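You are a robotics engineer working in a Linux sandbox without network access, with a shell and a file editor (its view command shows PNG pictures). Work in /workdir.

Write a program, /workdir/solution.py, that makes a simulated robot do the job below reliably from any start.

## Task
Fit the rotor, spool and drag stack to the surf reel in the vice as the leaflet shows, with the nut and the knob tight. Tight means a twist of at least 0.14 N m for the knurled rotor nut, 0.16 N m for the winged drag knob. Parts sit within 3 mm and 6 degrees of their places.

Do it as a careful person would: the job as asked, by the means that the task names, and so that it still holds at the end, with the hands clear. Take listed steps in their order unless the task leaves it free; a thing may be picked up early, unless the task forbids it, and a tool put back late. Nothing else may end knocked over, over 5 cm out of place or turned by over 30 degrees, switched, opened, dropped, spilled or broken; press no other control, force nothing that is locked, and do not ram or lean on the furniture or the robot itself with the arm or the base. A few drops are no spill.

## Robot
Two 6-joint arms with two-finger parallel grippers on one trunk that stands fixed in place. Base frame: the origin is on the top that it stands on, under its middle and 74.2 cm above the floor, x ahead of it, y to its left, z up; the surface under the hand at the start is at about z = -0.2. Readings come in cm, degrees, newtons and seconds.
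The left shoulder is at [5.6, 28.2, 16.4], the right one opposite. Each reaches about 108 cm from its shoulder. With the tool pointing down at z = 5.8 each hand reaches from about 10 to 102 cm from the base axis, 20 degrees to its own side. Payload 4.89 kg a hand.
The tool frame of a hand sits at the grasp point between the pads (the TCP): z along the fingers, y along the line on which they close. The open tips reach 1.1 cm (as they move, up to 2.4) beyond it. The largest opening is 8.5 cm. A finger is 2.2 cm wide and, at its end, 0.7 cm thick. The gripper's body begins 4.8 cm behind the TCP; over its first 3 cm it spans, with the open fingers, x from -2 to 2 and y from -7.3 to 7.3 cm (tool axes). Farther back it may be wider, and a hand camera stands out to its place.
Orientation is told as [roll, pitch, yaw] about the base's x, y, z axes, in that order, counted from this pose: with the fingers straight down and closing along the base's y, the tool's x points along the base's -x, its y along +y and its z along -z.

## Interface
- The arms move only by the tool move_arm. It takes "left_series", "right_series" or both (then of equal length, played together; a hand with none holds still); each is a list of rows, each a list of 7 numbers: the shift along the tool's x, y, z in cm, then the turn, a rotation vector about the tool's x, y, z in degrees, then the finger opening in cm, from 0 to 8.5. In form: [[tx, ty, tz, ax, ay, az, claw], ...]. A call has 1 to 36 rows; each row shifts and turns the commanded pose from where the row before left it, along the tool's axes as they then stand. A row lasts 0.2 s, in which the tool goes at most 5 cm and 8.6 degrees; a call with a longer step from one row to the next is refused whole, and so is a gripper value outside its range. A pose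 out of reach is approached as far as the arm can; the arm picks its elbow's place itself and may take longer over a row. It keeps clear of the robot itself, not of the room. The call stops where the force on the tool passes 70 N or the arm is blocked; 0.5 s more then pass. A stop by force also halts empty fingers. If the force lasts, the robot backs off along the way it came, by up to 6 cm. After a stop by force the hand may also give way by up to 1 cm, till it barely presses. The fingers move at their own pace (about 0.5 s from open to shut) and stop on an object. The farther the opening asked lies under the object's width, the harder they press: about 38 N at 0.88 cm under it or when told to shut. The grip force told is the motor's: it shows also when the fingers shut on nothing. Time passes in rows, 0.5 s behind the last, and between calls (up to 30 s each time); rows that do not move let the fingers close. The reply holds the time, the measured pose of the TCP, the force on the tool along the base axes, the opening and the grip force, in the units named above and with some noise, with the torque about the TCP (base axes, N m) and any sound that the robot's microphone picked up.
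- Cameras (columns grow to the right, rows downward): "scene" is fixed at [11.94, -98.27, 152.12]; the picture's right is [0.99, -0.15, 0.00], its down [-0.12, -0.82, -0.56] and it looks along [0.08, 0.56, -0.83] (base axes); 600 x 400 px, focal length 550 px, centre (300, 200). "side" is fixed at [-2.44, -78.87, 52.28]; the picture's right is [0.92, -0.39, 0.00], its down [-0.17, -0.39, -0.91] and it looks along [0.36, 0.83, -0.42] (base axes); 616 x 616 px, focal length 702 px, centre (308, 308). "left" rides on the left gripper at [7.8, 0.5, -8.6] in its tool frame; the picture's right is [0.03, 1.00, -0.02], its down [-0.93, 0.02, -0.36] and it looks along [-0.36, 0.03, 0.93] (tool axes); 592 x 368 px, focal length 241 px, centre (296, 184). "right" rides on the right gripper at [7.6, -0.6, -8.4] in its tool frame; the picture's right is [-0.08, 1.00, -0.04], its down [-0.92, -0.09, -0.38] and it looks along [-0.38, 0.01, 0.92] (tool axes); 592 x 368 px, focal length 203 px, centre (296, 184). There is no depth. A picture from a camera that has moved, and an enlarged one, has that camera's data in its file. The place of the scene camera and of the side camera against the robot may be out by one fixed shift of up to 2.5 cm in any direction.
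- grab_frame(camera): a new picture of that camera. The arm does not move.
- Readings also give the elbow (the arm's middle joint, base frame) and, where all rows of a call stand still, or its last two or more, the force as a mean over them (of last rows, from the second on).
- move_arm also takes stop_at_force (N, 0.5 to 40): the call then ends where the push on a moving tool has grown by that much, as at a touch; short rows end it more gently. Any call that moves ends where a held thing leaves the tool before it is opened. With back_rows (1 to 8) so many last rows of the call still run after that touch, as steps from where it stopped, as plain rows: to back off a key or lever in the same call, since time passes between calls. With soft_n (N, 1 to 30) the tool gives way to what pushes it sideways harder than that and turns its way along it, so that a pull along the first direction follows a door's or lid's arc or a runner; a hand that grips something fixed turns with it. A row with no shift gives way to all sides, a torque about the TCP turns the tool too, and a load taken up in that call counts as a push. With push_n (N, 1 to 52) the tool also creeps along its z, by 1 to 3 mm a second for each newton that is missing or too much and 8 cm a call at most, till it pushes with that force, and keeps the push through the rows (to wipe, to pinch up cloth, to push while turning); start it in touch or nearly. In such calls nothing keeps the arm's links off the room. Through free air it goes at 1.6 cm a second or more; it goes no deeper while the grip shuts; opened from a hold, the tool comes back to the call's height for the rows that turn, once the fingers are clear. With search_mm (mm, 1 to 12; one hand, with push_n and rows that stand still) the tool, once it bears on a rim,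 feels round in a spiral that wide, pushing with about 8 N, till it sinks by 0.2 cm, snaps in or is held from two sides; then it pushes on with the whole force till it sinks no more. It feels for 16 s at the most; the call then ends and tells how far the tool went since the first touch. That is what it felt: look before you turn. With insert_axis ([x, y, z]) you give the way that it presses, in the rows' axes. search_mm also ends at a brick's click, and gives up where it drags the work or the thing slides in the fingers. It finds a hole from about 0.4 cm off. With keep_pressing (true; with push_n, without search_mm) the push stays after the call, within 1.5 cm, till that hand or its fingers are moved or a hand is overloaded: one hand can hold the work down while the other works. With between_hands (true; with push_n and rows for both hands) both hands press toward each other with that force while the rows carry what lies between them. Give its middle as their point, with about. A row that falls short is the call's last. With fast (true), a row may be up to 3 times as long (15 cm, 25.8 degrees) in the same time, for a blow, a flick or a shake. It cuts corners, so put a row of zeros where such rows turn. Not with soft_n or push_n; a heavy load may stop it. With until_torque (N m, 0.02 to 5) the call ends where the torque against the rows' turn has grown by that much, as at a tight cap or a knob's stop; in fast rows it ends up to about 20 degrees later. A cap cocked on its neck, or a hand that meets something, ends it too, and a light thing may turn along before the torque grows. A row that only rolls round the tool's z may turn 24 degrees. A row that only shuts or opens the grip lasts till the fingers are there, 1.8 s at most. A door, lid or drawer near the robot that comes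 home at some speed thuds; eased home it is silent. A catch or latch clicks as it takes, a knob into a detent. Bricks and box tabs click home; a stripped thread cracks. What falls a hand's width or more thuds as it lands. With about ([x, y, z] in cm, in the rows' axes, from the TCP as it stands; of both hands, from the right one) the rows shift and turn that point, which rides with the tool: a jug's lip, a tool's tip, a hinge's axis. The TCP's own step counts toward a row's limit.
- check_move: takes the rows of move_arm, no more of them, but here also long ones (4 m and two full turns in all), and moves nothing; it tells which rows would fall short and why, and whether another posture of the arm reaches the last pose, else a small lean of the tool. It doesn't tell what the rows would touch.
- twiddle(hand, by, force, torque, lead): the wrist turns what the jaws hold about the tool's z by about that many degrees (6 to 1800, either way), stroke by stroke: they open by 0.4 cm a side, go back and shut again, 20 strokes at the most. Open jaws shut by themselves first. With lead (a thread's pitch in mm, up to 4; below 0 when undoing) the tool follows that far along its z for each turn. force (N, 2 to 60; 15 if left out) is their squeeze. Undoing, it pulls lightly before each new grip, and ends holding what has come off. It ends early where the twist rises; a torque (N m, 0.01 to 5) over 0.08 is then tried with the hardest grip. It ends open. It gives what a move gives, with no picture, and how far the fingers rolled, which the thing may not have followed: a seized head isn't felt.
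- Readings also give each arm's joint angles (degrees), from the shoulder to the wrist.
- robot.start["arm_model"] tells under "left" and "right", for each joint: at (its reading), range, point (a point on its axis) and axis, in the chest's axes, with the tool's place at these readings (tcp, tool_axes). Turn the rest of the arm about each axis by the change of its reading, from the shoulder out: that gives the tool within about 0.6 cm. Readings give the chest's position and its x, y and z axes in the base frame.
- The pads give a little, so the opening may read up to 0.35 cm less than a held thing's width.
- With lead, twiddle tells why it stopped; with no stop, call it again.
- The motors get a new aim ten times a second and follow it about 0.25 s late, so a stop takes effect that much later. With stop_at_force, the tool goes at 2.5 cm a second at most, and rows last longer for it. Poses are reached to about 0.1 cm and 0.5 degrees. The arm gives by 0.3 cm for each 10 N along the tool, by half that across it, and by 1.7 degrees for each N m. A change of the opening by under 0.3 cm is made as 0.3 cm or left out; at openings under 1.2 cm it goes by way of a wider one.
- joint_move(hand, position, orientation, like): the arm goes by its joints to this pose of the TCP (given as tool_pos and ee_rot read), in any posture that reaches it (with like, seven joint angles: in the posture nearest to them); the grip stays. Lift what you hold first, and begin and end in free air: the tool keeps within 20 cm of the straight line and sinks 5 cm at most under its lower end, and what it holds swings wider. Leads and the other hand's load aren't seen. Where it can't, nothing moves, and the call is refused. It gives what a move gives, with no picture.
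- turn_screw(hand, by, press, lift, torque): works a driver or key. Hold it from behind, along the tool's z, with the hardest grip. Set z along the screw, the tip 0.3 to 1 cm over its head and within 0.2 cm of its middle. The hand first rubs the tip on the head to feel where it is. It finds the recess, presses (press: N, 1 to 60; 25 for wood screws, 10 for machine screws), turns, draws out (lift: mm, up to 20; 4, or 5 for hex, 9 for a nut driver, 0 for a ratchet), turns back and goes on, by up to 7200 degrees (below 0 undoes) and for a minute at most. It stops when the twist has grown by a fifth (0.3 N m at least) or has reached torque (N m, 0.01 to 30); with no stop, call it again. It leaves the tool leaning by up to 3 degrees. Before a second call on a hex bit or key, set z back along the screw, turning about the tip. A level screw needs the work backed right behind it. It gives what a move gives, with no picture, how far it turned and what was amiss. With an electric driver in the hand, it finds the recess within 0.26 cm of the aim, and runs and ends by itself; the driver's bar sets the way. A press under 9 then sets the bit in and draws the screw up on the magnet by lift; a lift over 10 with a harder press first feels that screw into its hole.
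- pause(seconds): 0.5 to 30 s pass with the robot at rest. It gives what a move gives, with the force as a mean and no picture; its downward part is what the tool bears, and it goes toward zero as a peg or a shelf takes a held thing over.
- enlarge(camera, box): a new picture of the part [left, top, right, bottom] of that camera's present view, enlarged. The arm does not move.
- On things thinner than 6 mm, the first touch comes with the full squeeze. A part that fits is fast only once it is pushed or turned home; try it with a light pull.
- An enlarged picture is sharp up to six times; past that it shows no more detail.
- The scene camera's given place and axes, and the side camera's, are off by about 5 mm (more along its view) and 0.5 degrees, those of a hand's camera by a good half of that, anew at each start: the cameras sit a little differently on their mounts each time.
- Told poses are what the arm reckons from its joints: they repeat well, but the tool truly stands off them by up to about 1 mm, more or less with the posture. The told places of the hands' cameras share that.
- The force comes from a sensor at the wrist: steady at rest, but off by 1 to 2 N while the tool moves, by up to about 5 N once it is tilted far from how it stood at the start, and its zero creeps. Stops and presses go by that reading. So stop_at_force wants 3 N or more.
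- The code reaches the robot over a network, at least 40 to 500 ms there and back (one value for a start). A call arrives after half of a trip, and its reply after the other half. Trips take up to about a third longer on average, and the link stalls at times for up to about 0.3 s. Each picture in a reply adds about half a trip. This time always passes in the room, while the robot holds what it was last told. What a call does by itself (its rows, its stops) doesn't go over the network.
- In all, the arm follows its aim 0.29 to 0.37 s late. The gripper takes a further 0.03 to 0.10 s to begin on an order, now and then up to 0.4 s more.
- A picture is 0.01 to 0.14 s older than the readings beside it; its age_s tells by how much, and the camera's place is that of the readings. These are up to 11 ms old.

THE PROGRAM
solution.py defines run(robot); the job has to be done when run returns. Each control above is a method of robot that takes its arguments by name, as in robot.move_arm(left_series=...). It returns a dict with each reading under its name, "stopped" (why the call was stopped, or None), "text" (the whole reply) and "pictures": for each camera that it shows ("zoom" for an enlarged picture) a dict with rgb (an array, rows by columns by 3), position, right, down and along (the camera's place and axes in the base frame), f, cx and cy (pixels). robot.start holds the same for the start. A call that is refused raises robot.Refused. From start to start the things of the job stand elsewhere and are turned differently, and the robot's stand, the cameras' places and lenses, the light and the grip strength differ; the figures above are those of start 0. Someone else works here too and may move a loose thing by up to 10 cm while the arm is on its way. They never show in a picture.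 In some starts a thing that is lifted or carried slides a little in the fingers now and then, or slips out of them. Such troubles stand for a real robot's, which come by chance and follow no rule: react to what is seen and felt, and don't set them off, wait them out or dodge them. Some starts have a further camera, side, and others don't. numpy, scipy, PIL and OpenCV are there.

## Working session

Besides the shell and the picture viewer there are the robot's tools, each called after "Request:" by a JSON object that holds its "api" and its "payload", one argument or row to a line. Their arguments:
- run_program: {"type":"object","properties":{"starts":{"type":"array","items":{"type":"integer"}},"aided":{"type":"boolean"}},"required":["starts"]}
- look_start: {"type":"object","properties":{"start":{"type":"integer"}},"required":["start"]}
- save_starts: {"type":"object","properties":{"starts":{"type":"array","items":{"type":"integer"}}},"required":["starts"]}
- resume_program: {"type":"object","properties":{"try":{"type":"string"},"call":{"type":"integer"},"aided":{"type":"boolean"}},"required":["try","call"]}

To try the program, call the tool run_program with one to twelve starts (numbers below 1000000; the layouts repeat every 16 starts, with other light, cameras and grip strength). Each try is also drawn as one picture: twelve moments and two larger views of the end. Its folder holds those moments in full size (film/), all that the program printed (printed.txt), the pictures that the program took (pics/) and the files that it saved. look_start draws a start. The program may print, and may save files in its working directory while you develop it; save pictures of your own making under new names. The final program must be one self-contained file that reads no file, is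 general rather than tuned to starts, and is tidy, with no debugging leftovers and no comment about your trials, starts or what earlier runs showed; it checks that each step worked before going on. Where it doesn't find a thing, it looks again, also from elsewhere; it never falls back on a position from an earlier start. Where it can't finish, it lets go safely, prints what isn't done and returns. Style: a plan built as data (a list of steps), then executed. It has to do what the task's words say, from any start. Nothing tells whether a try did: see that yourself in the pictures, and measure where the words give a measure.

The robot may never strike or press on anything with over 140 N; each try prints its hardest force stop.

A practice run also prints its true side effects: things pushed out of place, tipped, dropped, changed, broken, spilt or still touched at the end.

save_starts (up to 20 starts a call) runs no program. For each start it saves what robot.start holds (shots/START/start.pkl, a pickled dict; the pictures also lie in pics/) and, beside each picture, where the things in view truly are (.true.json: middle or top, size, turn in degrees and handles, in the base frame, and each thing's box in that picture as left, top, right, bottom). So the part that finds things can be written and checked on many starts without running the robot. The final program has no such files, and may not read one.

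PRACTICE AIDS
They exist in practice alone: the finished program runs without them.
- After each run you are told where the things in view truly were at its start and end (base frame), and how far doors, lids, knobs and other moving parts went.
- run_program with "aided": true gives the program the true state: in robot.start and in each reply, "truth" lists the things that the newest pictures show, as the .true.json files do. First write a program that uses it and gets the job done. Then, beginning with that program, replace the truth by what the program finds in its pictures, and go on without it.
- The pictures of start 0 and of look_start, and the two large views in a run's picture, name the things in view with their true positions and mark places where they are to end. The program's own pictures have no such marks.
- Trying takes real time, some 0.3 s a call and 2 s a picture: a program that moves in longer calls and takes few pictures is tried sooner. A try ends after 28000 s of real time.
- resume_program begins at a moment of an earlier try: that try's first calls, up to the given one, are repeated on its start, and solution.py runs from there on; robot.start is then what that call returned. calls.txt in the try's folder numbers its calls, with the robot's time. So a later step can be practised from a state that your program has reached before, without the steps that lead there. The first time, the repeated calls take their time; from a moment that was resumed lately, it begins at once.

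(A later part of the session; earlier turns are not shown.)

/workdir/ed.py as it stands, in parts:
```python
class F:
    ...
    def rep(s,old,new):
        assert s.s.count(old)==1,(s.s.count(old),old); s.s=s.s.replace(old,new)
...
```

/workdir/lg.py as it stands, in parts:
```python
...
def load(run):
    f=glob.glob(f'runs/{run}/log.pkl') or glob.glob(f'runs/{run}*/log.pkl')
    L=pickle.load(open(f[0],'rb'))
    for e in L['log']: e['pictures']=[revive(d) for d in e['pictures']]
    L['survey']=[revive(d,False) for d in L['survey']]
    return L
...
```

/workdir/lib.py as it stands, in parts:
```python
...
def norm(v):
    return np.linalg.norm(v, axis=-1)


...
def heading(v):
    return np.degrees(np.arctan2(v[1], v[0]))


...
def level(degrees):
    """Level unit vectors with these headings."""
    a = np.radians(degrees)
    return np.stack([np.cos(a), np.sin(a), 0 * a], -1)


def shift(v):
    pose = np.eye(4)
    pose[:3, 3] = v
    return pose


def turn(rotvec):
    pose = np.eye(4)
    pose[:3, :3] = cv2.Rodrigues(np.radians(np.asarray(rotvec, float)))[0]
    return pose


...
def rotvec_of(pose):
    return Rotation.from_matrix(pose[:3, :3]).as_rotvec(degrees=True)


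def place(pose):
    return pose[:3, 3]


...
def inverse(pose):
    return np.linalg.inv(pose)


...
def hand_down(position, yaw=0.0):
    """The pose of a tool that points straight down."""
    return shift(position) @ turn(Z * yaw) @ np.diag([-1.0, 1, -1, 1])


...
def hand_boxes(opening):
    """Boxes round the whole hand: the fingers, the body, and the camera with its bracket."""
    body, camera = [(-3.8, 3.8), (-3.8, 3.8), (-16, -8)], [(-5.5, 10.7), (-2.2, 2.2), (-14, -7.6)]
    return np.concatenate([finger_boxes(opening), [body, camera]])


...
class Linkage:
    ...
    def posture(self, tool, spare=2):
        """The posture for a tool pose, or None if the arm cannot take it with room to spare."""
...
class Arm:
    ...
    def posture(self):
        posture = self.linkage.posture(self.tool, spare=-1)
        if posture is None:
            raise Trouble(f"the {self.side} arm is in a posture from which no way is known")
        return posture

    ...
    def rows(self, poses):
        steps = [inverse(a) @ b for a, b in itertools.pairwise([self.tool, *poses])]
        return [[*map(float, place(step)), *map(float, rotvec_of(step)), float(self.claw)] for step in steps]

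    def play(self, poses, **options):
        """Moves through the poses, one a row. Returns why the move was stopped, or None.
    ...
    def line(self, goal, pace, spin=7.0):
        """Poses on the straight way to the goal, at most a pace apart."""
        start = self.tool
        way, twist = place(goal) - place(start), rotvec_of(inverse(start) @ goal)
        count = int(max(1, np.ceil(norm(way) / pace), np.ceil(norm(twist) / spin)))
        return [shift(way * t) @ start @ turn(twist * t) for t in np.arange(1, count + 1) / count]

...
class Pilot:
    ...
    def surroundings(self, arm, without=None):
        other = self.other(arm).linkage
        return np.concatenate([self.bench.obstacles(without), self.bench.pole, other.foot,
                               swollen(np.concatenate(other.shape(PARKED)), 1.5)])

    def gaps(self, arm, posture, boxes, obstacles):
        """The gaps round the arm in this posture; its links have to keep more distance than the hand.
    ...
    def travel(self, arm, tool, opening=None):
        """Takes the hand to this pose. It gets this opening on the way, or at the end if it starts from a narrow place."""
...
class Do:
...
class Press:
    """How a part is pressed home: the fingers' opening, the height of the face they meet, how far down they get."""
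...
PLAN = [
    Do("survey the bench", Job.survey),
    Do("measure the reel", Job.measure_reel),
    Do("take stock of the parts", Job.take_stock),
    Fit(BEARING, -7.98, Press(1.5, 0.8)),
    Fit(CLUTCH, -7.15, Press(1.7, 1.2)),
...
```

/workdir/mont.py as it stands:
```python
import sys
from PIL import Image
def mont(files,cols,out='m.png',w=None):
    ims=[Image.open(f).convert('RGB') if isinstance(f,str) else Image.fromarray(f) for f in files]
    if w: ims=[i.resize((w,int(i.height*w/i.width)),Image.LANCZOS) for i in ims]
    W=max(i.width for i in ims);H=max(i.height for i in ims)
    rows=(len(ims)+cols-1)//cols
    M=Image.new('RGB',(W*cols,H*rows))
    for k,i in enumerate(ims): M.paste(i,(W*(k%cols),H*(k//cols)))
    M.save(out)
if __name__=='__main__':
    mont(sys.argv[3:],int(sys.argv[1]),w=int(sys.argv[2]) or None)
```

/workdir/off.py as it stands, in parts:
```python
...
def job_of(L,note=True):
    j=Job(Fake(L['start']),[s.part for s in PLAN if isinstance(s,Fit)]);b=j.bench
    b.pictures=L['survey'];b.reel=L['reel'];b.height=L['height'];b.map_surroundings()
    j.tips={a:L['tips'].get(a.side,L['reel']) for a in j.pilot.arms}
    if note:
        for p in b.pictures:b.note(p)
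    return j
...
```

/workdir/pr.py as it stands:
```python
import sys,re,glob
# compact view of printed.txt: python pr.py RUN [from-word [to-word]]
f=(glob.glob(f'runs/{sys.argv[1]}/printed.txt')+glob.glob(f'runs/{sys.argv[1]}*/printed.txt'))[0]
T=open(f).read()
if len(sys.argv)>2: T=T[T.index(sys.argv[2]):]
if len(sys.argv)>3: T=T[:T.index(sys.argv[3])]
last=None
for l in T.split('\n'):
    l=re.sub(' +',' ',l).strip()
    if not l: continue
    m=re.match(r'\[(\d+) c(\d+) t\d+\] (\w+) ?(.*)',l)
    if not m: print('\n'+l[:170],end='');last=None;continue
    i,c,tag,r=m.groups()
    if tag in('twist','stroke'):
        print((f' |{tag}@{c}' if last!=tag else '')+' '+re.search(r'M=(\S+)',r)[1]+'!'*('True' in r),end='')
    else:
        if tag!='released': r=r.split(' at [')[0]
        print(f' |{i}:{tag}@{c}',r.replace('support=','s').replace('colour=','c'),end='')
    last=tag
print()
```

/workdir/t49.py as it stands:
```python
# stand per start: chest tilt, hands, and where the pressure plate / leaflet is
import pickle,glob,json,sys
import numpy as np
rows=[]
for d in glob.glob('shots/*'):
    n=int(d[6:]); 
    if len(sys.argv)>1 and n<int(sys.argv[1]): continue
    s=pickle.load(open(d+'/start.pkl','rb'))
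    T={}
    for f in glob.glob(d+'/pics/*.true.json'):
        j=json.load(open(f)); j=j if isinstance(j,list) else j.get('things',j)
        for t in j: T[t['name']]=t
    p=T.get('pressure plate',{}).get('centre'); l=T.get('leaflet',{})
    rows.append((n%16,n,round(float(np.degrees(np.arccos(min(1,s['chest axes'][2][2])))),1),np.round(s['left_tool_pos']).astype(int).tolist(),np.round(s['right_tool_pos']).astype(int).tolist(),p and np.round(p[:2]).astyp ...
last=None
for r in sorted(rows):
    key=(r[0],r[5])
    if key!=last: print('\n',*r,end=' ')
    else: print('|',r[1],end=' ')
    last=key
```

Request:
{"api": "save_starts", "payload": {
  "starts": [6051,6052,6054,6055,6056,6058,6060,6061,6062,6063,6065,6066,6067,6068,6070,6071,6072,6074,6076,6077]
}}

```text
shots/6051: start.pkl, pics/000_scene.true.json, pics/000_right.true.json, pics/000_left.true.json, pics/000_side.true.json
shots/6052: start.pkl, pics/000_scene.true.json, pics/000_right.true.json, pics/000_left.true.json, pics/000_side.true.json
shots/6054: start.pkl, pics/000_scene.true.json, pics/000_right.true.json, pics/000_left.true.json, pics/000_side.true.json
shots/6055: start.pkl, pics/000_scene.true.json, pics/000_right.true.json, pics/000_left.true.json, pics/000_side.true.json
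shots/6056: start.pkl, pics/000_scene.true.json, pics/000_right.true.json, pics/000_left.true.json, pics/000_side.true.json
shots/6058: start.pkl, pics/000_scene.true.json, pics/000_right.true.json, pics/000_left.true.json, pics/000_side.true.json
shots/6060: start.pkl, pics/000_scene.true.json, pics/000_right.true.json, pics/000_left.true.json, pics/000_side.true.json
shots/6061: start.pkl, pics/000_scene.true.json, pics/000_right.true.json, pics/000_left.true.json, pics/000_side.true.json
shots/6062: start.pkl, pics/000_scene.true.json, pics/000_right.true.json, pics/000_left.true.json, pics/000_side.true.json
shots/6063: start.pkl, pics/000_scene.true.json, pics/000_right.true.json, pics/000_left.true.json, pics/000_side.true.json
shots/6065: start.pkl, pics/000_scene.true.json, pics/000_right.true.json, pics/000_left.true.json, pics/000_side.true.json
shots/6066: start.pkl, pics/000_scene.true.json, pics/000_right.true.json, pics/000_left.true.json, pics/000_side.true.json
shots/6067: start.pkl, pics/000_scene.true.json, pics/000_right.true.json, pics/000_left.true.json, pics/000_side.true.json
shots/6068: start.pkl, pics/000_scene.true.json, pics/000_right.true.json, pics/000_left.true.json, pics/000_side.true.json
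shots/6070: start.pkl, pics/000_scene.true.json, pics/000_right.true.json, pics/000_left.true.json, pics/000_side.true.json
shots/6071: start.pkl, pics/000_scene.true.json, pics/000_right.true.json, pics/000_left.true.json, pics/000_side.true.json
shots/6072: start.pkl, pics/000_scene.true.json, pics/000_right.true.json, pics/000_left.true.json, pics/000_side.true.json
shots/6074: start.pkl, pics/000_scene.true.json, pics/000_right.true.json, pics/000_left.true.json, pics/000_side.true.json
shots/6076: start.pkl, pics/000_scene.true.json, pics/000_right.true.json, pics/000_left.true.json, pics/000_side.true.json
shots/6077: start.pkl, pics/000_scene.true.json, pics/000_right.true.json, pics/000_left.true.json, pics/000_side.true.json
```

```bash
cd /workdir; python t49.py 5999; python - <<'E'
from off import *
L=load('052_start176');j=job_of(L,False)
k=j.pilot.arms[0].linkage
print({a:b for a,b in vars(k).items() if a not in('leaning','righting')})
print(L['start']['arm_model']['left']['range'])
E
```

```text
 0 6000 0.0 [49, 27, 32] [52, -21, 37] [34, 28] -81.0 | 6016 | 6032 | 6048 | 6064 | 6080 | 6096 | 6112 | 6128 | 6144 | 6160 | 6176 | 6192 
 0 6208 0.0 [31, 72, 42] [56, 1, 31] [28, 78] -83.0 
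 0 6224 0.0 [48, 29, 41] [54, -17, 37] [34, 28] -81.0 | 6240 | 6256 
 0 6272 0.0 [34, 84, 32] [47, 8, 35] [28, 78] -83.0 
 0 6288 0.0 [60, 37, 38] [54, -15, 37] [34, 28] -81.0 | 6304 | 6320 
 1 6001 0.0 [58, 42, 39] [53, -17, 38] [39, 32] -84.0 | 6017 | 6033 | 6049 | 6065 
 2 6002 0.0 [60, 34, 34] [54, -13, 33] [39, 30] -90.0 | 6018 | 6034 | 6050 | 6066 
 3 6003 0.0 [50, 26, 41] [53, -19, 33] [38, 28] -80.0 | 6019 | 6035 | 6051 | 6067 
 4 6004 0.0 [57, 33, 41] [65, -33, 31] [31, 28] -92.0 | 6020 | 6036 | 6052 | 6068 
 5 50005 0.0 [31, 78, 34] [38, 6, 35] [36, 55] -91.0 
 6 6006 0.0 [49, 34, 40] [38, -7, 41] [30, 27] -83.0 | 6022 | 6038 | 6054 | 6070 
 7 6007 0.0 [49, 27, 39] [52, -20, 41] [36, 26] -82.0 
 7 6023 0.0 [48, 29, 42] [56, -6, 37] [40, 32] -82.0 
 7 6039 0.0 [57, 31, 32] [54, -16, 31] [36, 26] -82.0 
 7 6055 0.0 [44, 35, 41] [55, -13, 34] [40, 32] -82.0 
 7 6071 0.0 [50, 24, 37] [46, -13, 41] [36, 26] -82.0 
 8 6008 0.0 [41, 38, 41] [56, -1, 36] [34, 38] -77.0 
 8 6024 0.0 [55, 24, 38] [63, -20, 31] [36, 28] -77.0 | 6040 | 6056 | 6072 
 10 6010 0.0 [21, 92, 39] [56, 2, 32] [28, 107] -86.0 
 10 6026 0.0 [41, 51, 31] [38, 5, 31] [34, 37] -85.0 | 6042 | 6058 | 6074 
 12 6012 0.0 [45, 33, 35] [47, -9, 39] [38, 25] -80.0 
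 12 6028 0.0 [42, 44, 40] [47, 9, 33] [35, 45] -80.0 
 12 6044 0.0 [53, 40, 32] [54, -16, 36] [38, 25] -80.0 | 6060 | 6076 
 13 6013 0.0 [20, 79, 38] [47, 9, 36] [45, 63] -97.0 | 6029 | 6045 | 6061 | 6077 
 14 6014 0.0 [58, 31, 35] [54, -16, 32] [42, 29] -93.0 | 6030 | 6046 | 6062 
 15 6015 0.0 [62, 18, 32] [55, -27, 31] [36, 26] -94.0 | 6031 | 6047 | 6063 {'shoulder': array([ 5.93, 41.99, 16.42]), 'inward': np.float64(-1.0), 'offset': np.float64(13.398879), 'upper': np.float64(42.5020114542175), 'fore': np.float64(39.198211693902564), 'wrist': np.float64(10.000875000000004), 'hand': np.float64(24.203277999999997), 'elbow_limit': 164.0, 'roll_limit': 175.0}
[[-170.0, 170.0], [-95.0, 112.0], [0.0, 0.0], [2.0, 164.0], [-66.0, 273.0], [-170.0, 170.0], [-175.0, 175.0]]
```

Request:
{"api": "save_starts", "payload": {
  "starts": [600001,600002,600003,600004,600005,600006,600007,600008,600010,600011,600012,600013,600014,600015,600017,600018,600019,600020,600021,600022]
}}

```text
shots/600001: start.pkl, pics/000_scene.true.json, pics/000_right.true.json, pics/000_left.true.json, pics/000_side.true.json
shots/600002: start.pkl, pics/000_scene.true.json, pics/000_right.true.json, pics/000_left.true.json, pics/000_side.true.json
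shots/600003: start.pkl, pics/000_scene.true.json, pics/000_right.true.json, pics/000_left.true.json, pics/000_side.true.json
shots/600004: start.pkl, pics/000_scene.true.json, pics/000_right.true.json, pics/000_left.true.json, pics/000_side.true.json
shots/600005: start.pkl, pics/000_scene.true.json, pics/000_right.true.json, pics/000_left.true.json, pics/000_side.true.json
shots/600006: start.pkl, pics/000_scene.true.json, pics/000_right.true.json, pics/000_left.true.json, pics/000_side.true.json
shots/600007: start.pkl, pics/000_scene.true.json, pics/000_right.true.json, pics/000_left.true.json, pics/000_side.true.json
shots/600008: start.pkl, pics/000_scene.true.json, pics/000_right.true.json, pics/000_left.true.json, pics/000_side.true.json
shots/600010: start.pkl, pics/000_scene.true.json, pics/000_right.true.json, pics/000_left.true.json, pics/000_side.true.json
shots/600011: start.pkl, pics/000_scene.true.json, pics/000_right.true.json, pics/000_left.true.json, pics/000_side.true.json
shots/600012: start.pkl, pics/000_scene.true.json, pics/000_right.true.json, pics/000_left.true.json, pics/000_side.true.json
shots/600013: start.pkl, pics/000_scene.true.json, pics/000_right.true.json, pics/000_left.true.json, pics/000_side.true.json
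shots/600014: start.pkl, pics/000_scene.true.json, pics/000_right.true.json, pics/000_left.true.json, pics/000_side.true.json
shots/600015: start.pkl, pics/000_scene.true.json, pics/000_right.true.json, pics/000_left.true.json, pics/000_side.true.json
shots/600017: start.pkl, pics/000_scene.true.json, pics/000_right.true.json, pics/000_left.true.json, pics/000_side.true.json
shots/600018: start.pkl, pics/000_scene.true.json, pics/000_right.true.json, pics/000_left.true.json, pics/000_side.true.json
shots/600019: start.pkl, pics/000_scene.true.json, pics/000_right.true.json, pics/000_left.true.json, pics/000_side.true.json
shots/600020: start.pkl, pics/000_scene.true.json, pics/000_right.true.json, pics/000_left.true.json, pics/000_side.true.json
shots/600021: start.pkl, pics/000_scene.true.json, pics/000_right.true.json, pics/000_left.true.json, pics/000_side.true.json
shots/600022: start.pkl, pics/000_scene.true.json, pics/000_right.true.json, pics/000_left.true.json, pics/000_side.true.json
```

Request:
{"api": "save_starts", "payload": {
  "starts": [600023,600024,600026,600027,600028,600029,600030,600031,600033,600034,600035,600036,600037,600038,600039,600040,600042,600043,600044,600045]
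}}

```text
shots/600023: start.pkl, pics/000_scene.true.json, pics/000_right.true.json, pics/000_left.true.json, pics/000_side.true.json
shots/600024: start.pkl, pics/000_scene.true.json, pics/000_right.true.json, pics/000_left.true.json, pics/000_side.true.json
shots/600026: start.pkl, pics/000_scene.true.json, pics/000_right.true.json, pics/000_left.true.json, pics/000_side.true.json
shots/600027: start.pkl, pics/000_scene.true.json, pics/000_right.true.json, pics/000_left.true.json, pics/000_side.true.json
shots/600028: start.pkl, pics/000_scene.true.json, pics/000_right.true.json, pics/000_left.true.json, pics/000_side.true.json
shots/600029: start.pkl, pics/000_scene.true.json, pics/000_right.true.json, pics/000_left.true.json, pics/000_side.true.json
shots/600030: start.pkl, pics/000_scene.true.json, pics/000_right.true.json, pics/000_left.true.json, pics/000_side.true.json
shots/600031: start.pkl, pics/000_scene.true.json, pics/000_right.true.json, pics/000_left.true.json, pics/000_side.true.json
shots/600033: start.pkl, pics/000_scene.true.json, pics/000_right.true.json, pics/000_left.true.json, pics/000_side.true.json
shots/600034: start.pkl, pics/000_scene.true.json, pics/000_right.true.json, pics/000_left.true.json, pics/000_side.true.json
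shots/600035: start.pkl, pics/000_scene.true.json, pics/000_right.true.json, pics/000_left.true.json, pics/000_side.true.json
shots/600036: start.pkl, pics/000_scene.true.json, pics/000_right.true.json, pics/000_left.true.json, pics/000_side.true.json
shots/600037: start.pkl, pics/000_scene.true.json, pics/000_right.true.json, pics/000_left.true.json, pics/000_side.true.json
shots/600038: start.pkl, pics/000_scene.true.json, pics/000_right.true.json, pics/000_left.true.json, pics/000_side.true.json
shots/600039: start.pkl, pics/000_scene.true.json, pics/000_right.true.json, pics/000_left.true.json, pics/000_side.true.json
shots/600040: start.pkl, pics/000_scene.true.json, pics/000_right.true.json, pics/000_left.true.json, pics/000_side.true.json
shots/600042: start.pkl, pics/000_scene.true.json, pics/000_right.true.json, pics/000_left.true.json, pics/000_side.true.json
shots/600043: start.pkl, pics/000_scene.true.json, pics/000_right.true.json, pics/000_left.true.json, pics/000_side.true.json
shots/600044: start.pkl, pics/000_scene.true.json, pics/000_right.true.json, pics/000_left.true.json, pics/000_side.true.json
shots/600045: start.pkl, pics/000_scene.true.json, pics/000_right.true.json, pics/000_left.true.json, pics/000_side.true.json
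```

Request:
{"api": "save_starts", "payload": {
  "starts": [600046,600047,600049,600050,600051,600052,600053,600054,600055,600056,600058,600059,600060,600061,600062,600063,600074,600090,600106,600122]
}}

```text
shots/600046: start.pkl, pics/000_scene.true.json, pics/000_right.true.json, pics/000_left.true.json, pics/000_side.true.json
shots/600047: start.pkl, pics/000_scene.true.json, pics/000_right.true.json, pics/000_left.true.json, pics/000_side.true.json
shots/600049: start.pkl, pics/000_scene.true.json, pics/000_right.true.json, pics/000_left.true.json, pics/000_side.true.json
shots/600050: start.pkl, pics/000_scene.true.json, pics/000_right.true.json, pics/000_left.true.json, pics/000_side.true.json
shots/600051: start.pkl, pics/000_scene.true.json, pics/000_right.true.json, pics/000_left.true.json, pics/000_side.true.json
shots/600052: start.pkl, pics/000_scene.true.json, pics/000_right.true.json, pics/000_left.true.json, pics/000_side.true.json
shots/600053: start.pkl, pics/000_scene.true.json, pics/000_right.true.json, pics/000_left.true.json, pics/000_side.true.json
shots/600054: start.pkl, pics/000_scene.true.json, pics/000_right.true.json, pics/000_left.true.json, pics/000_side.true.json
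shots/600055: start.pkl, pics/000_scene.true.json, pics/000_right.true.json, pics/000_left.true.json, pics/000_side.true.json
shots/600056: start.pkl, pics/000_scene.true.json, pics/000_right.true.json, pics/000_left.true.json, pics/000_side.true.json
shots/600058: start.pkl, pics/000_scene.true.json, pics/000_right.true.json, pics/000_left.true.json, pics/000_side.true.json
shots/600059: start.pkl, pics/000_scene.true.json, pics/000_right.true.json, pics/000_left.true.json, pics/000_side.true.json
shots/600060: start.pkl, pics/000_scene.true.json, pics/000_right.true.json, pics/000_left.true.json, pics/000_side.true.json
shots/600061: start.pkl, pics/000_scene.true.json, pics/000_right.true.json, pics/000_left.true.json, pics/000_side.true.json
shots/600062: start.pkl, pics/000_scene.true.json, pics/000_right.true.json, pics/000_left.true.json, pics/000_side.true.json
shots/600063: start.pkl, pics/000_scene.true.json, pics/000_right.true.json, pics/000_left.true.json, pics/000_side.true.json
shots/600074: start.pkl, pics/000_scene.true.json, pics/000_right.true.json, pics/000_left.true.json, pics/000_side.true.json
shots/600090: start.pkl, pics/000_scene.true.json, pics/000_right.true.json, pics/000_left.true.json, pics/000_side.true.json
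shots/600106: start.pkl, pics/000_scene.true.json, pics/000_right.true.json, pics/000_left.true.json, pics/000_side.true.json
shots/600122: start.pkl, pics/000_scene.true.json, pics/000_right.true.json, pics/000_left.true.json, pics/000_side.true.json
```

Request:
{"api": "save_starts", "payload": {
  "starts": [600065,600066,600067,600068,600069,600070,600071,600072,600075,600076,600077,600078,600079,600088,600092,600104,600108,600120,600124,600138]
}}

```text
shots/600065: start.pkl, pics/000_scene.true.json, pics/000_right.true.json, pics/000_left.true.json, pics/000_side.true.json
shots/600066: start.pkl, pics/000_scene.true.json, pics/000_right.true.json, pics/000_left.true.json, pics/000_side.true.json
shots/600067: start.pkl, pics/000_scene.true.json, pics/000_right.true.json, pics/000_left.true.json, pics/000_side.true.json
shots/600068: start.pkl, pics/000_scene.true.json, pics/000_right.true.json, pics/000_left.true.json, pics/000_side.true.json
shots/600069: start.pkl, pics/000_scene.true.json, pics/000_right.true.json, pics/000_left.true.json, pics/000_side.true.json
shots/600070: start.pkl, pics/000_scene.true.json, pics/000_right.true.json, pics/000_left.true.json, pics/000_side.true.json
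shots/600071: start.pkl, pics/000_scene.true.json, pics/000_right.true.json, pics/000_left.true.json, pics/000_side.true.json
shots/600072: start.pkl, pics/000_scene.true.json, pics/000_right.true.json, pics/000_left.true.json, pics/000_side.true.json
shots/600075: start.pkl, pics/000_scene.true.json, pics/000_right.true.json, pics/000_left.true.json, pics/000_side.true.json
shots/600076: start.pkl, pics/000_scene.true.json, pics/000_right.true.json, pics/000_left.true.json, pics/000_side.true.json
shots/600077: start.pkl, pics/000_scene.true.json, pics/000_right.true.json, pics/000_left.true.json, pics/000_side.true.json
shots/600078: start.pkl, pics/000_scene.true.json, pics/000_right.true.json, pics/000_left.true.json, pics/000_side.true.json
shots/600079: start.pkl, pics/000_scene.true.json, pics/000_right.true.json, pics/000_left.true.json, pics/000_side.true.json
shots/600088: start.pkl, pics/000_scene.true.json, pics/000_right.true.json, pics/000_left.true.json, pics/000_side.true.json
shots/600092: start.pkl, pics/000_scene.true.json, pics/000_right.true.json, pics/000_left.true.json, pics/000_side.true.json
shots/600104: start.pkl, pics/000_scene.true.json, pics/000_right.true.json, pics/000_left.true.json, pics/000_side.true.json
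shots/600108: start.pkl, pics/000_scene.true.json, pics/000_right.true.json, pics/000_left.true.json, pics/000_side.true.json
shots/600120: start.pkl, pics/000_scene.true.json, pics/000_right.true.json, pics/000_left.true.json, pics/000_side.true.json
shots/600124: start.pkl, pics/000_scene.true.json, pics/000_right.true.json, pics/000_left.true.json, pics/000_side.true.json
shots/600138: start.pkl, pics/000_scene.true.json, pics/000_right.true.json, pics/000_left.true.json, pics/000_side.true.json
```

```bash
cd /workdir; python t49.py 599999
```

```text
 1 600001 0.0 [52, 29, 37] [57, -21, 38] [39, 32] -84.0 | 600017 | 600033 | 600049 | 600065 
 2 600002 0.0 [50, 26, 36] [47, -9, 39] [39, 30] -90.0 | 600018 | 600034 | 600050 | 600066 
 3 600003 0.0 [52, 34, 34] [55, -13, 32] [38, 28] -80.0 | 600019 | 600035 | 600051 | 600067 
 4 600004 0.0 [49, 27, 40] [53, -19, 36] [31, 28] -92.0 | 600020 | 600036 | 600052 | 600068 
 5 600005 0.0 [31, 78, 34] [39, 1, 37] [36, 55] -91.0 | 600021 | 600037 | 600053 | 600069 
 6 600006 0.0 [59, 38, 31] [53, -18, 35] [30, 27] -83.0 | 600022 | 600038 | 600054 | 600070 
 7 600007 0.0 [56, 23, 38] [45, -14, 41] [36, 26] -82.0 | 600023 
 7 600039 0.0 [55, 33, 42] [54, -14, 31] [40, 32] -82.0 
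 7 600055 0.0 [57, 33, 40] [51, -23, 40] [36, 26] -82.0 | 600071 
 8 600008 0.0 [55, 54, 34] [39, 5, 39] [34, 38] -77.0 
 8 600024 0.0 [49, 28, 32] [54, -13, 37] [36, 28] -77.0 | 600040 | 600056 | 600072 
 8 600088 0.0 [50, 57, 36] [56, -4, 36] [34, 38] -77.0 | 600104 
 8 600120 0.0 [49, 27, 39] [53, -20, 37] [36, 28] -77.0 
 10 600010 0.0 [40, 49, 32] [39, 1, 36] [34, 37] -85.0 | 600026 | 600042 | 600058 | 600074 | 600090 | 600106 | 600122 | 600138 
 11 600011 0.0 [42, 44, 34] [47, 2, 39] [40, 46] -94.0 | 600027 
 11 600043 0.0 [51, 31, 31] [54, -14, 30] [39, 26] -94.0 | 600059 
 11 600075 0.0 [43, 50, 32] [56, 2, 32] [40, 46] -94.0 
 12 600012 0.0 [48, 29, 39] [55, -9, 33] [38, 25] -80.0 
 12 600028 0.0 [14, 66, 35] [39, 2, 35] [35, 45] -80.0 | 600044 
 12 600060 0.0 [53, 33, 38] [53, -19, 39] [38, 25] -80.0 | 600076 
 12 600092 0.0 [16, 68, 41] [47, 1, 41] [35, 45] -80.0 | 600108 
 12 600124 0.0 [50, 26, 37] [46, -13, 38] [38, 25] -80.0 
 13 600013 0.0 [34, 50, 31] [56, 3, 32] [45, 63] -97.0 | 600029 
 13 600045 0.0 [61, 33, 37] [55, -12, 35] [40, 33] -97.0 | 600061 
 13 600077 0.0 [42, 46, 38] [47, 1, 40] [45, 63] -97.0 
 14 600014 0.0 [50, 25, 36] [59, -24, 37] [42, 29] -93.0 | 600030 | 600046 | 600062 | 600078 
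 15 600015 0.0 [52, 21, 38] [48, -29, 39] [36, 26] -94.0 | 600031 | 600047 | 600063 | 600079 
```

```bash
cd /workdir; python pr.py 052_start179 "Done: fit the clutch hood" | cut -c1-3500; ls runs/052_start179/film; cat t35.py; python t35.py 052_start183
```

```text
Done: fit the clutch hood. |36:inspect@160 s0.83 c0.76 foot=-0.03 stance=0.0 |37:grasp@160 cost=0.27 side=right tilt=0.0 swing=None kind=Grip |38:hover@167 s0.77 |39:gripped@169 w=0.92 F=[-0.4 -0.4 0.5] g=34.1
NOTE 172 heard: thud
STOP 172 stopped in row 13 (right hand): the held thing left the tool; the comm [ 22.14 -18.52 21.96]
Looking again: a part slipped out of the fingers. |40:changes@178 n=[[27.1, -15.6, 1.1], [30.4, -13.8, 1.2]] |41:inspect@182 s0.35 c0.58 foot=-0.37 stance=0.0 |42:inspect@186 s0.37 c0.54 foot=-0.11 stance=0.0 |43:changes@189 n=[[26.3, -17.2, 1.1], [30.1, -16.1, 1.1]] |44:inspect@193 s0.37 c0.54 foot=1.59 stance=0.0 |45:inspect@197 s0.39 c0.65 foot=1.2 stance=0.0 |46:changes@200 n=[[28.2, -16.9, 1.1], [28.2, -12.4, 1.1]] |47:inspect@204 s0.39 c0.75 foot=1.55 stance=0.0 |48:inspect@208 s0.32 c0.14 foot=-0.54 stance=0.0 |49:changes@211 n=[[25.1, -17.1, 1.1], [28.8, -15.8, 1.2]] |50:inspect@215 s0.37 c0.61 foot=-0.12 stance=0.0 |51:changes@219 n=[[11.5, -25.4, 0.6], [27.1, -16.8, 1.2]] |52:changes@222 n=[[17.8, -26.2, 0.3], [24.7, -19.1, 1.1], [28.9, -17.5, 1.2]] |53:inspect@226 s0.3 c0.52 foot=-0.32 stance=0.0 |54:inspect@230 s0.33 c0.61 foot=1.79 stance=0.0 |55:changes@233 n=[[27.7, -8.3, 0.3]] |56:changes@236 n=[[38.9, -8.1, 0.4]] |57:inspect@280 s0.29 c0.0 foot=-0.99 stance=0.0 |58:inspect@293 s0.26 c0.0 foot=1.13 stance=0.0 |59:inspect@299 s0.13 c0.0 foot=-0.06 stance=0.0 |60:inspect@303 s0.22 c0.0 foot=-0.51 stance=0.0 |61:inspect@307 s0.1 c0.0 foot=0.2 stance=0.0 |62:changes@310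 n=[[27.1, -15.6, 1.1], [30.4, -14.0, 1.2]] |63:inspect@314 s0.37 c0.54 foot=-0.37 stance=0.0 |64:inspect@318 s0.42 c0.54 foot=-0.71 stance=0.0 |65:changes@321 n=[[26.4, -17.3, 1.1], [30.1, -16.3, 1.1]] |66:inspect@325 s0.37 c0.48 foot=0.94 stance=0.0 |67:inspect@329 s0.37 c0.67 foot=1.37 stance=0.0 |68:changes@332 n=[[24.9, -15.2, 1.1], [27.9, -16.3, 1.1], [28.3, -12.4, 1.1]] |69:inspect@336 s0.37 c0.51 foot=0.82 stance=0.0 |70:inspect@340 s0.42 c0.0 foot=-0.38 stance=0.0 |71:changes@343 n=[[25.2, -17.0, 1.1], [28.8, -15.7, 1.2], [40.3, -42.2, 0.3]] |72:inspect@347 s0.39 c0.6 foot=0.01 stance=0.0 |73:changes@351 n=[[11.7, -25.3, 0.5], [27.1, -16.9, 1.2]] |74:inspect@355 s0.31 c0.47 foot=0.17 stance=0.0 |75:changes@358 n=[[17.9, -26.1, 0.3], [24.7, -18.9, 1.1], [28.9, -17.6, 1.2]] |76:inspect@362 s0.4 c0.49 foot=-0.49 stance=0.0 |77:inspect@366 s0.32 c0.59 foot=1.51 stance=0.0 |78:changes@369 n=[] |79:changes@372 n=[] |80:inspect@426 s0.22 c0.0 foot=1.26 stance=0.0 |81:inspect@432 s0.16 c0.0 foot=2.08 stance=0.0 |82:inspect@436 s0.15 c0.0 foot=-0.51 stance=0.0 |83:inspect@445 s0.13 c0.0 foot=1.73 stance=0.0
Could not fit the surf reel rotor: the surf reel rotor is nowhere to be seen.
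Not done: fit the surf reel rotor; fit the knurled rotor nut; tighten the knurled rotor nut; fit the click wheel; fit the surf reel spool; fit the carbon drag disc; fit t
real 1284 s, cpu 368 s
00_0s.png
01_47s.png
02_73s.png
03_129s.png
04_189s.png
05_260s.png
06_326s.png
07_469s.png
08_662s.png
09_874s.png
10_1006s.png
11_1135s.png
import pickle,glob,sys,re,collections
for f in sorted(sum([glob.glob(f'runs/{r}*/log.pkl') for r in sys.argv[1:]],[])):
    L=pickle.load(open(f,'rb'));C=collections.defaultdict(list)
    for m in L['moves']:
        for l in m[5].split('\n'):
            if not l.startswith(('left_','right_','clock','chest','stops so','left joints','right joints','stopped in','hardest')) and m[2] not in('enlarge','grab_frame'):
                C[re.sub(r'[-\d.]+','#',l)[:70]].append(m[0])
    print(f[5:18],*[f'\n   {k} {v[:3]} x{len(v)}' for k,v in C.items() if not re.search(r'mean|Mean|pushed|push |went|crept',k)])
052_start183/
```

```bash
cd /workdir; python lg.py 052_start179 3 500 41 42 47; python - <<'E'
from off import *
L=load('052_start179')
print(L['log'][41]['truth'])
L=load('052_start183')
import re
last=None
for m in L['moves']:
    l=[x for x in m[5].split('\n') if x.startswith(('stops so','hardest'))]
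    if l and l!=last:
        print(m[0],m[1],m[2],m[3],place(m[4]),m[5]); last=l
E
```

```text
[{'name': 'surf reel rotor', 'centre': [27.5, -13.7, 3.3], 'size': [8.7, 6.9, 5.8], 'yaw': -159.0, 'tilt': 92, 'foot_top_z': [-2.0, 8.5]}]
163 right move_arm {'stop_at_force': 10} [29.69  0.92 13.69] clock: 293.1
left_tool_pos: [45.67, 28.63, 98.86]
left_ee_rot: [-0.7, -80.0, 0.6]
left_force: [-0.6, -3.9, 2.5]
left_moment: [0.28, 0.23, 0.41]
left_grip_width: 8.53
left_grasp_force: 0.1
left_joint angles: [-0.2, -6.0, 0.0, 34.1, 108.1, 89.8, 0.1]
left_elbow: [1.61, 41.31, 58.69]
right_tool_pos: [29.69, 0.92, 13.69]
right_ee_rot: [-0.2, 0.2, 95.4]
right_force: [0.5, 0.1, 0.1]
right_moment: [-0.01, 0.1, -0.03]
right_grip_width: 1.36
right_grasp_force: 0.0
right_joint angles: [45.4, 5.3, 0.0, 116.7, 122.1, 90.3, -50.1]
right_elbow: [8.31, -38.69, 58.7]
right joints allow a turn about the tool's z of: [220.0, -120.0]
chest position: [-0.01, 0.01, 16.39]
chest axes: [[1.0, 0.0, 0.0], [0.0, 1.0, 0.0], [0.0, 0.0, 1.0]]
stops so far: 1, the hardest at 70 N
stopped in row 9 (right hand): the force on the tool passed its limit at 70 N (the readings are from after the stop); the commanded pose is now the measured one
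```

View /workdir/m.png

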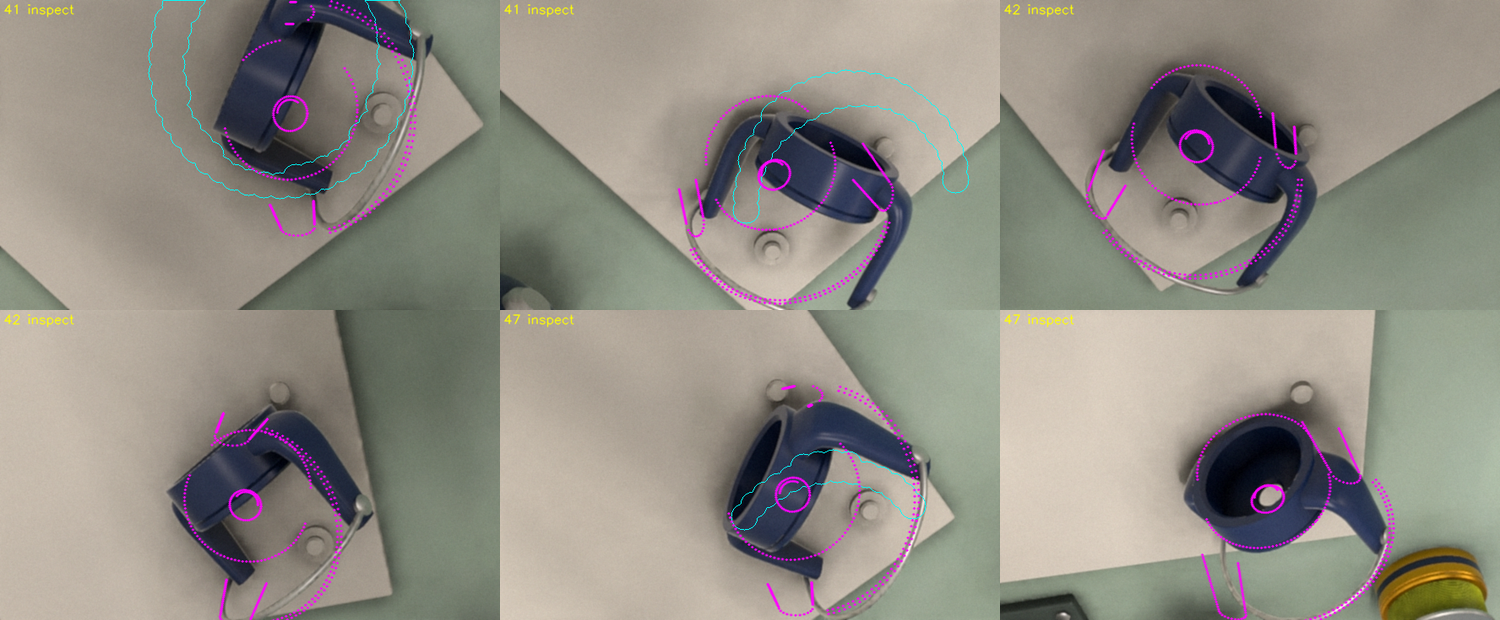

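```bash
cd /workdir; python pr.py 052_start183 "Done: fit the roller" "Done: fit the surf reel rotor" | cut -c1-1500; cat t50.py; python t50.py 052_start183 155 168; python - <<'E'
from off import *
import re
for f in sorted(glob.glob('runs/0[345]*/log.pkl')):
    L=pickle.load(open(f,'rb'))
    if L['reel'] is None: continue
    for i,m in enumerate(L['moves']):
        if 'passed its limit' in m[5]:
            w=re.search(m[1]+r'_grip_width: (\S+)',m[5])[1]
            print(f[5:20],m[0],m[1],m[3],(place(m[4])-place(L['reel'])).round(2),w,re.search(r'stopped in row \d+',m[5])[0],re.search(r'limit at \d+',m[5])[0], 'from',(place(L['moves'][i-1][4])-place(L['reel'])).round(2))
E
```

```text
Done: fit the roller clutch. |18:inspect@109 s0.94 c1.0 foot=0.74 stance=0.0 |19:grasp@109 cost=0.04 side=right tilt=0.0 swing=None kind=Grip |20:hover@116 s0.9 |21:gripped@118 w=3.77 F=[-0.2 0. -0.4] g=37.9 |22:held@123 s0.93 c1.0 d=[-0.05 -0.03 -0.05] r=[ 0.01 -0.69 -0.02] |23:down@127 hit=False foot=-0.79 F=[ 0. -0.1 -0.4] |24:down@128 foot=-7.61 F=[-0.1 -0.4 0.5] |25:pressed@133 excess=-0.04 F=[0.4 0.1 0. ]
Done: fit the clutch hood. |26:inspect@138 s0.81 c1.0 foot=0.47 stance=0.0 |27:grasp@138 cost=0.1 side=right tilt=0.0 swing=None kind=Grip |28:hover@144 s0.87 |29:gripped@146 w=0.88 F=[0.4 0.1 1.4] g=37.8 |30:held@151 s0.8 c1.0 d=[-0.05 0.19 0.13] r=[-2.83 -0.22 0.11] |31:held@153 s0.81 c1.0 d=[0.01 0. 0. ] r=[-0.25 0.29 -0.03] |32:down@157 hit=False foot=-0.78 F=[ 0. 0.3 -0.7] |33:down@158 foot=-7.35 F=[ 0.5 -0.3 1.7] |34:pressed@163 excess=-0.07 F=[0.5 0.1 0.1] |35:aligned@168 error=-0.43
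import pickle,re,glob,sys
L=pickle.load(open(glob.glob(f'runs/{sys.argv[1]}*/log.pkl')[0],'rb'))
a,b=map(int,sys.argv[2:4])
for m in L['moves'][a:b]:
    if m[2]!='move_arm': continue
    t=m[5];s=m[1]
    g=lambda k:re.search(k+r'[^:]*: (.*)',t).group(1)
    print(m[0],s[0],*m[3].values(),g(s+'_tool_pos'),g(s+'_joint'),g('chest position'),*[l[:110] for l in t.split('\n') if not l.startswith(('left_','right_','clock','chest','stops so','left joints','right joints','hardest'))])
156 r [29.32, 4.96, 23.38] [50.2, 6.0, 0.0, 99.9, 103.2, 92.9, 44.1] [-0.01, 0.01, 16.39]
157 r 4.5 [29.34, 4.95, 22.13] [50.0, 6.1, 0.0, 101.8, 105.8, 92.6, 44.3] [-0.01, 0.01, 16.39]
158 r 4.5 [29.37, 4.96, 15.54] [50.0, 9.8, 0.0, 107.9, 115.4, 92.7, 44.4] [-0.01, 0.01, 16.39]
159 r [29.37, 4.96, 15.54] [50.0, 9.8, 0.0, 107.9, 115.4, 92.7, 44.4] [-0.01, 0.01, 16.39]
160 r [29.36, 4.93, 22.93] [50.0, 5.9, 0.0, 100.7, 104.3, 92.7, 44.4] [-0.01, 0.01, 16.39]
161 r [29.74, 0.99, 21.44] [45.2, 0.5, 0.0, 109.3, 109.8, 89.9, -50.3] [-0.01, 0.01, 16.39]
162 r 4.5 [29.81, 0.98, 14.31] [45.2, 5.0, 0.0, 116.1, 121.1, 89.9, -50.3] [-0.01, 0.01, 16.39]
163 r 10 [29.69, 0.92, 13.69] [45.4, 5.3, 0.0, 116.7, 122.1, 90.3, -50.1] [-0.01, 0.01, 16.39] stopped in row 9 (right hand): the force on the tool passed its limit at 70 N (the readings are from after the
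164 r [29.68, 1.02, 21.45] [45.5, 0.5, 0.0, 109.2, 109.7, 90.3, -50.0] [-0.01, 0.01, 16.39]
165 r [30.39, 0.77, 31.07] [43.6, -1.9, 0.0, 96.8, 93.8, 88.1, -68.0] [-0.01, 0.01, 16.39]
167 r [27.85, 3.75, 30.79] [53.9, 3.0, 0.0, 92.4, 92.0, 99.7, -147.7] [-0.01, 0.01, 16.39]
034_start100/lo 495 left {} [ -5.5   26.41 -12.26] 0.15 stopped in row 2 limit at 70 from [ -5.58  26.54 -12.77]
034_start106/lo 421 left {} [  0.85  17.89 -12.35] 1.6 stopped in row 1 limit at 94 from [  0.87  17.93 -12.66]
034_start126/lo 162 right {'stop_at_force': 10} [ 0.1   0.02 -2.8 ] 1.64 stopped in row 8 limit at 70 from [ 0.05  0.02 -2.31]
038_start131/lo 236 left {'push_n': 12, 'insert_axis': [-0.34693565157325584, 0.0016369241616402685, 0.9378875061257238]} [ 16.    18.94 -13.87] 2.83 stopped in row 1 limit at 70 from [ 15.82  19.07 -14.16]
038_start134/lo 133 right {} [ -6.78 -12.92  -2.7 ] 3.72 stopped in row 10 limit at 97 from [-10.58 -19.28 -13.73]
038_start134/lo 135 right {} [ -6.83 -12.81  -1.11] 4.72 stopped in row 4 limit at 99 from [ -6.79 -12.95  -2.84]
038_start134/lo 136 right {} [ -5.46 -13.42  -0.66] 4.72 stopped in row 3 limit at 98 from [ -6.83 -12.81  -1.11]
038_start135/lo 148 right {} [  0.65 -15.52  -0.52] 3.81 stopped in row 9 limit at 70 from [  0.64 -15.51   9.43]
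038_start135/lo 151 right {} [ 2.33 -9.65 -2.04] 4.8 stopped in row 6 limit at 70 from [  0.6  -15.44  -1.03]
038_start135/lo 153 right {} [ 2.7  -9.62 -1.93] 5.79 stopped in row 3 limit at 106 from [ 2.3  -9.74 -1.99]
039_start137/lo 1046 left {} [-2.69 -5.49 -1.56] 0.99 stopped in row 6 limit at 109 from [-2.53 -5.47  1.76]
052_start183/lo 163 right {'stop_at_force': 10} [-0.03 -0.06 -2.82] 1.36 stopped in row 9 limit at 70 from [ 0.09 -0.   -2.2 ]
```

```bash
cd /workdir; python - <<'E'
from off import *
import re,collections
R=collections.defaultdict(list)
for f in sorted(glob.glob('runs/0[45]*/log.pkl')):
    L=pickle.load(open(f,'rb'))
    if L['reel'] is None: continue
    for i,m in enumerate(L['moves']):
        if m[3]=={'stop_at_force':10}:
            g=lambda m,k:re.search(m[1]+'_'+k+r': (.*)',m[5])[1]
            w=float(g(m,'grip_width'));w0=float(g(L['moves'][i-1],'grip_width'))
            z=(place(m[4])-place(L['reel']))[2]
            R[(round(z*2)/2,round(w0,1))].append((w-w0,eval(g(m,'force'))[2],norm((place(m[4])-place(L['moves'][i-1][4]))[:2])))
for k,v in sorted(R.items()):
    v=np.array(v)
    if len(v)>8: print(k,len(v),np.percentile(v[:,0],[0,10,50,100]),np.percentile(v[:,1],[0,50,100]),np.percentile(v[:,2],[50,100]))
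E
python lg.py 052_start183 2 600 35
```

```text
(-3.5, 1.6) 12 [0.   0.   0.   0.03] [-0.1  1.   8.7] [0.03 0.06]
(-3.5, 1.7) 53 [-0.05  0.    0.    0.04] [-0.6  1.3 10. ] [0.06 0.18]
(-3.5, 1.8) 10 [0. 0. 0. 0.] [ 0.2   0.85 10.3 ] [0.07 0.1 ]
(-3.0, 1.7) 10 [0.   0.   0.   0.04] [0.1 0.9 2.9] [0.02 0.06]
(-3.0, 1.8) 16 [-0.48 -0.34 -0.14 -0.06] [-1.6  0.5  9.9] [0.07 0.13]
(-3.0, 1.9) 15 [-0.25 -0.2  -0.16 -0.13] [-0.9  0.9  3.2] [0.07 0.13]
(-1.0, 1.4) 28 [0.   0.   0.   0.05] [0.   0.95 9.1 ] [0.06 0.15]
(-0.5, 1.1) 11 [0. 0. 0. 0.] [0.  1.1 3.1] [0.06 0.13]
(-0.5, 1.2) 29 [0. 0. 0. 0.] [-0.6  1.1  2.3] [0.04 0.11]
(-0.5, 1.4) 13 [0.   0.   0.   0.05] [0.1 0.8 2.2] [0.05 0.13]
(1.0, 1.2) 32 [-0.05 -0.03  0.    0.  ] [-1.3   1.45 10.2 ] [0.05 0.13]
(1.5, 4.0) 38 [-0.03  0.    0.    0.06] [-0.5  1.3 10.5] [0.04 0.13]
(4.0, 1.4) 33 [-0.05  0.    0.    0.04] [-0.4  1.3  9.2] [0.04 0.14]
```

View /workdir/m.png

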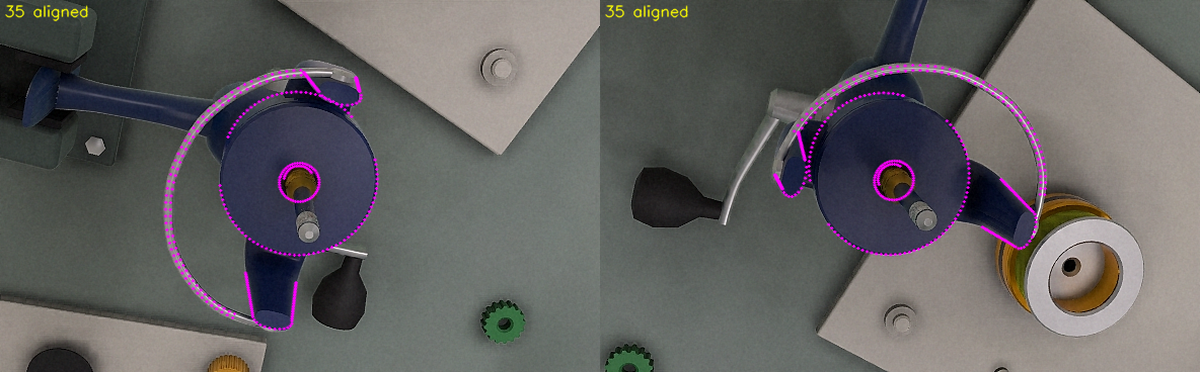

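```bash
cd /workdir; cat ed.py build.sh; cp -r src old/src_052; python - <<'E'
from ed import F
with F('h') as f: f.rep("Press(1.7, 2.15)","Press(2.4, 2.15)")
E
cat > x17.py <<'E'


def probe(job):
    arm = job.pilot.arms[0]; tip = place(job.bench.reel)
    out = heading(tip - arm.linkage.shoulder)
    def pose(z, lean, side=0): return shift([*tip[:2], z]) @ turn(level(out + side + 90) * lean) @ hand_down([0, 0, 0], 70)
    job.pilot.travel(arm, pose(30, 20))
    for z in (26, 20, 15, 12):
        for lean in (0, 2, 4, 6, 9):
            goal = pose(z, lean)
            r = arm.robot.check_move(left_series=arm.rows([goal]))
            print(z, lean, job.pilot.gaps(arm, arm.linkage.posture(goal), hand_boxes(3), job.pilot.surroundings(arm, tip)).round(1), arm.linkage.posture(goal).round(0), r["text"][:150].replace("\n", " "))
    for lean in (9, 6, 4, 2, 0):
        print(lean, arm.play(arm.line(pose(24, lean), 1, 1), stop_at_force=8), rotvec_of(inverse(arm.tool) @ pose(24, lean)).round(1), arm.readings["left_elbow"], arm.readings["left_joint angles"], arm.readings["text"][-200:].split("chest axes")[-1][55:])
    arm.robot.grab_frame(camera="side"); arm.robot.grab_frame(camera="scene")
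PLAN[1:] = [Do("probe", probe)]
E
./build.sh x17.py x_trace.py
```

```text
class F:
    def __init__(s,n): import glob; s.n=(glob.glob(f'src/{n}*')+[n])[0]; s.s=open(s.n).read()
    def __enter__(s): return s
    def __exit__(s,*a):
        if a[0] is None: open(s.n,'w').write(s.s)
    def rep(s,old,new):
        assert s.s.count(old)==1,(s.s.count(old),old); s.s=s.s.replace(old,new)
    def cut(s,a,b,new=''):
        i=s.s.index(a); j=s.s.index(b,i) if b else len(s.s); s.s=s.s[:i]+new+s.s[j:]
#!/bin/bash
cd /workdir; cat src/*.py > lib.py; cat lib.py "$@" > solution.py
```

Request:
{"api": "run_program", "payload": {
  "starts": [176],
  "aided": true
}}

```text
start 176: the program ran to its end; ended at 54 s after 55 calls; force stops 0; side effects: none; picture: runs/062_start176/film.png
truly, at the start (base frame, cm): pinion bearing middle [17.7, 38.8, 1.1], turned -33.0 degrees; roller clutch middle [27.2, 46.0, 0.7], turned -152.0 degrees; clutch hood middle [31.7, 13.0, 0.8], turned -1.0 degrees; surf reel rotor middle [33.2, 32.5, 3.6], turned 160.0 degrees; click wheel middle [37.8, 60.2, 0.3], turned 13.0 degrees; surf reel spool middle [19.3, 29.5, 2.9], turned -43.0 degrees; carbon drag disc middle [23.8, 63.4, 1.6], turned -92.0 degrees; steel drag disc middle [22.2, 69.8, 1.6], turned 109.0 degrees; carbon drag disc middle [29.1, 71.4, 1.6], turned -87.0 degrees; bronze drag disc middle [20.8, 76.5, 1.6], turned 98.0 degrees; carbon drag disc middle [30.6, 65.0, 1.6], turned 118.0 degrees; pressure plate middle [27.6, 78.0, 1.8], turned -63.0 degrees; knurled rotor nut middle [20.6, 45.0, 0.6], turned 18.0 degrees; winged drag knob middle [31.0, 88.6, 1.1], turned -111.0 degrees; leaflet middle [58.0, -14.0, 13.2], turned -83.0 degrees; white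 parts board middle [22.6, 70.0, 0.9], turned -77.0 degrees
truly, at the end (base frame, cm): pinion bearing middle [17.7, 38.8, 1.1], turned -33.0 degrees; roller clutch middle [27.2, 46.0, 0.7], turned -152.0 degrees; clutch hood middle [31.7, 13.0, 0.8], turned -1.0 degrees; surf reel rotor middle [33.2, 32.5, 3.6], turned 160.0 degrees; click wheel middle [37.8, 60.2, 0.3], turned 13.0 degrees; surf reel spool middle [19.3, 29.5, 2.9], turned -43.0 degrees; carbon drag disc middle [23.8, 63.4, 1.6], turned -92.0 degrees; steel drag disc middle [22.2, 69.8, 1.6], turned 109.0 degrees; carbon drag disc middle [29.1, 71.4, 1.6], turned -87.0 degrees; bronze drag disc middle [20.8, 76.5, 1.6], turned 98.0 degrees; carbon drag disc middle [30.6, 65.0, 1.6], turned 118.0 degrees; pressure plate middle [27.6, 78.0, 1.8], turned -63.0 degrees; knurled rotor nut middle [20.6, 45.0, 0.6], turned 18.0 degrees; winged drag knob middle [31.0, 88.6, 1.1], turned -111.0 degrees; white parts board middle [25.6, 29.4, 0.7], turned -85.0 degrees; white parts board middle [22.6, 70.0, 0.9], turned -77.0 degrees
```

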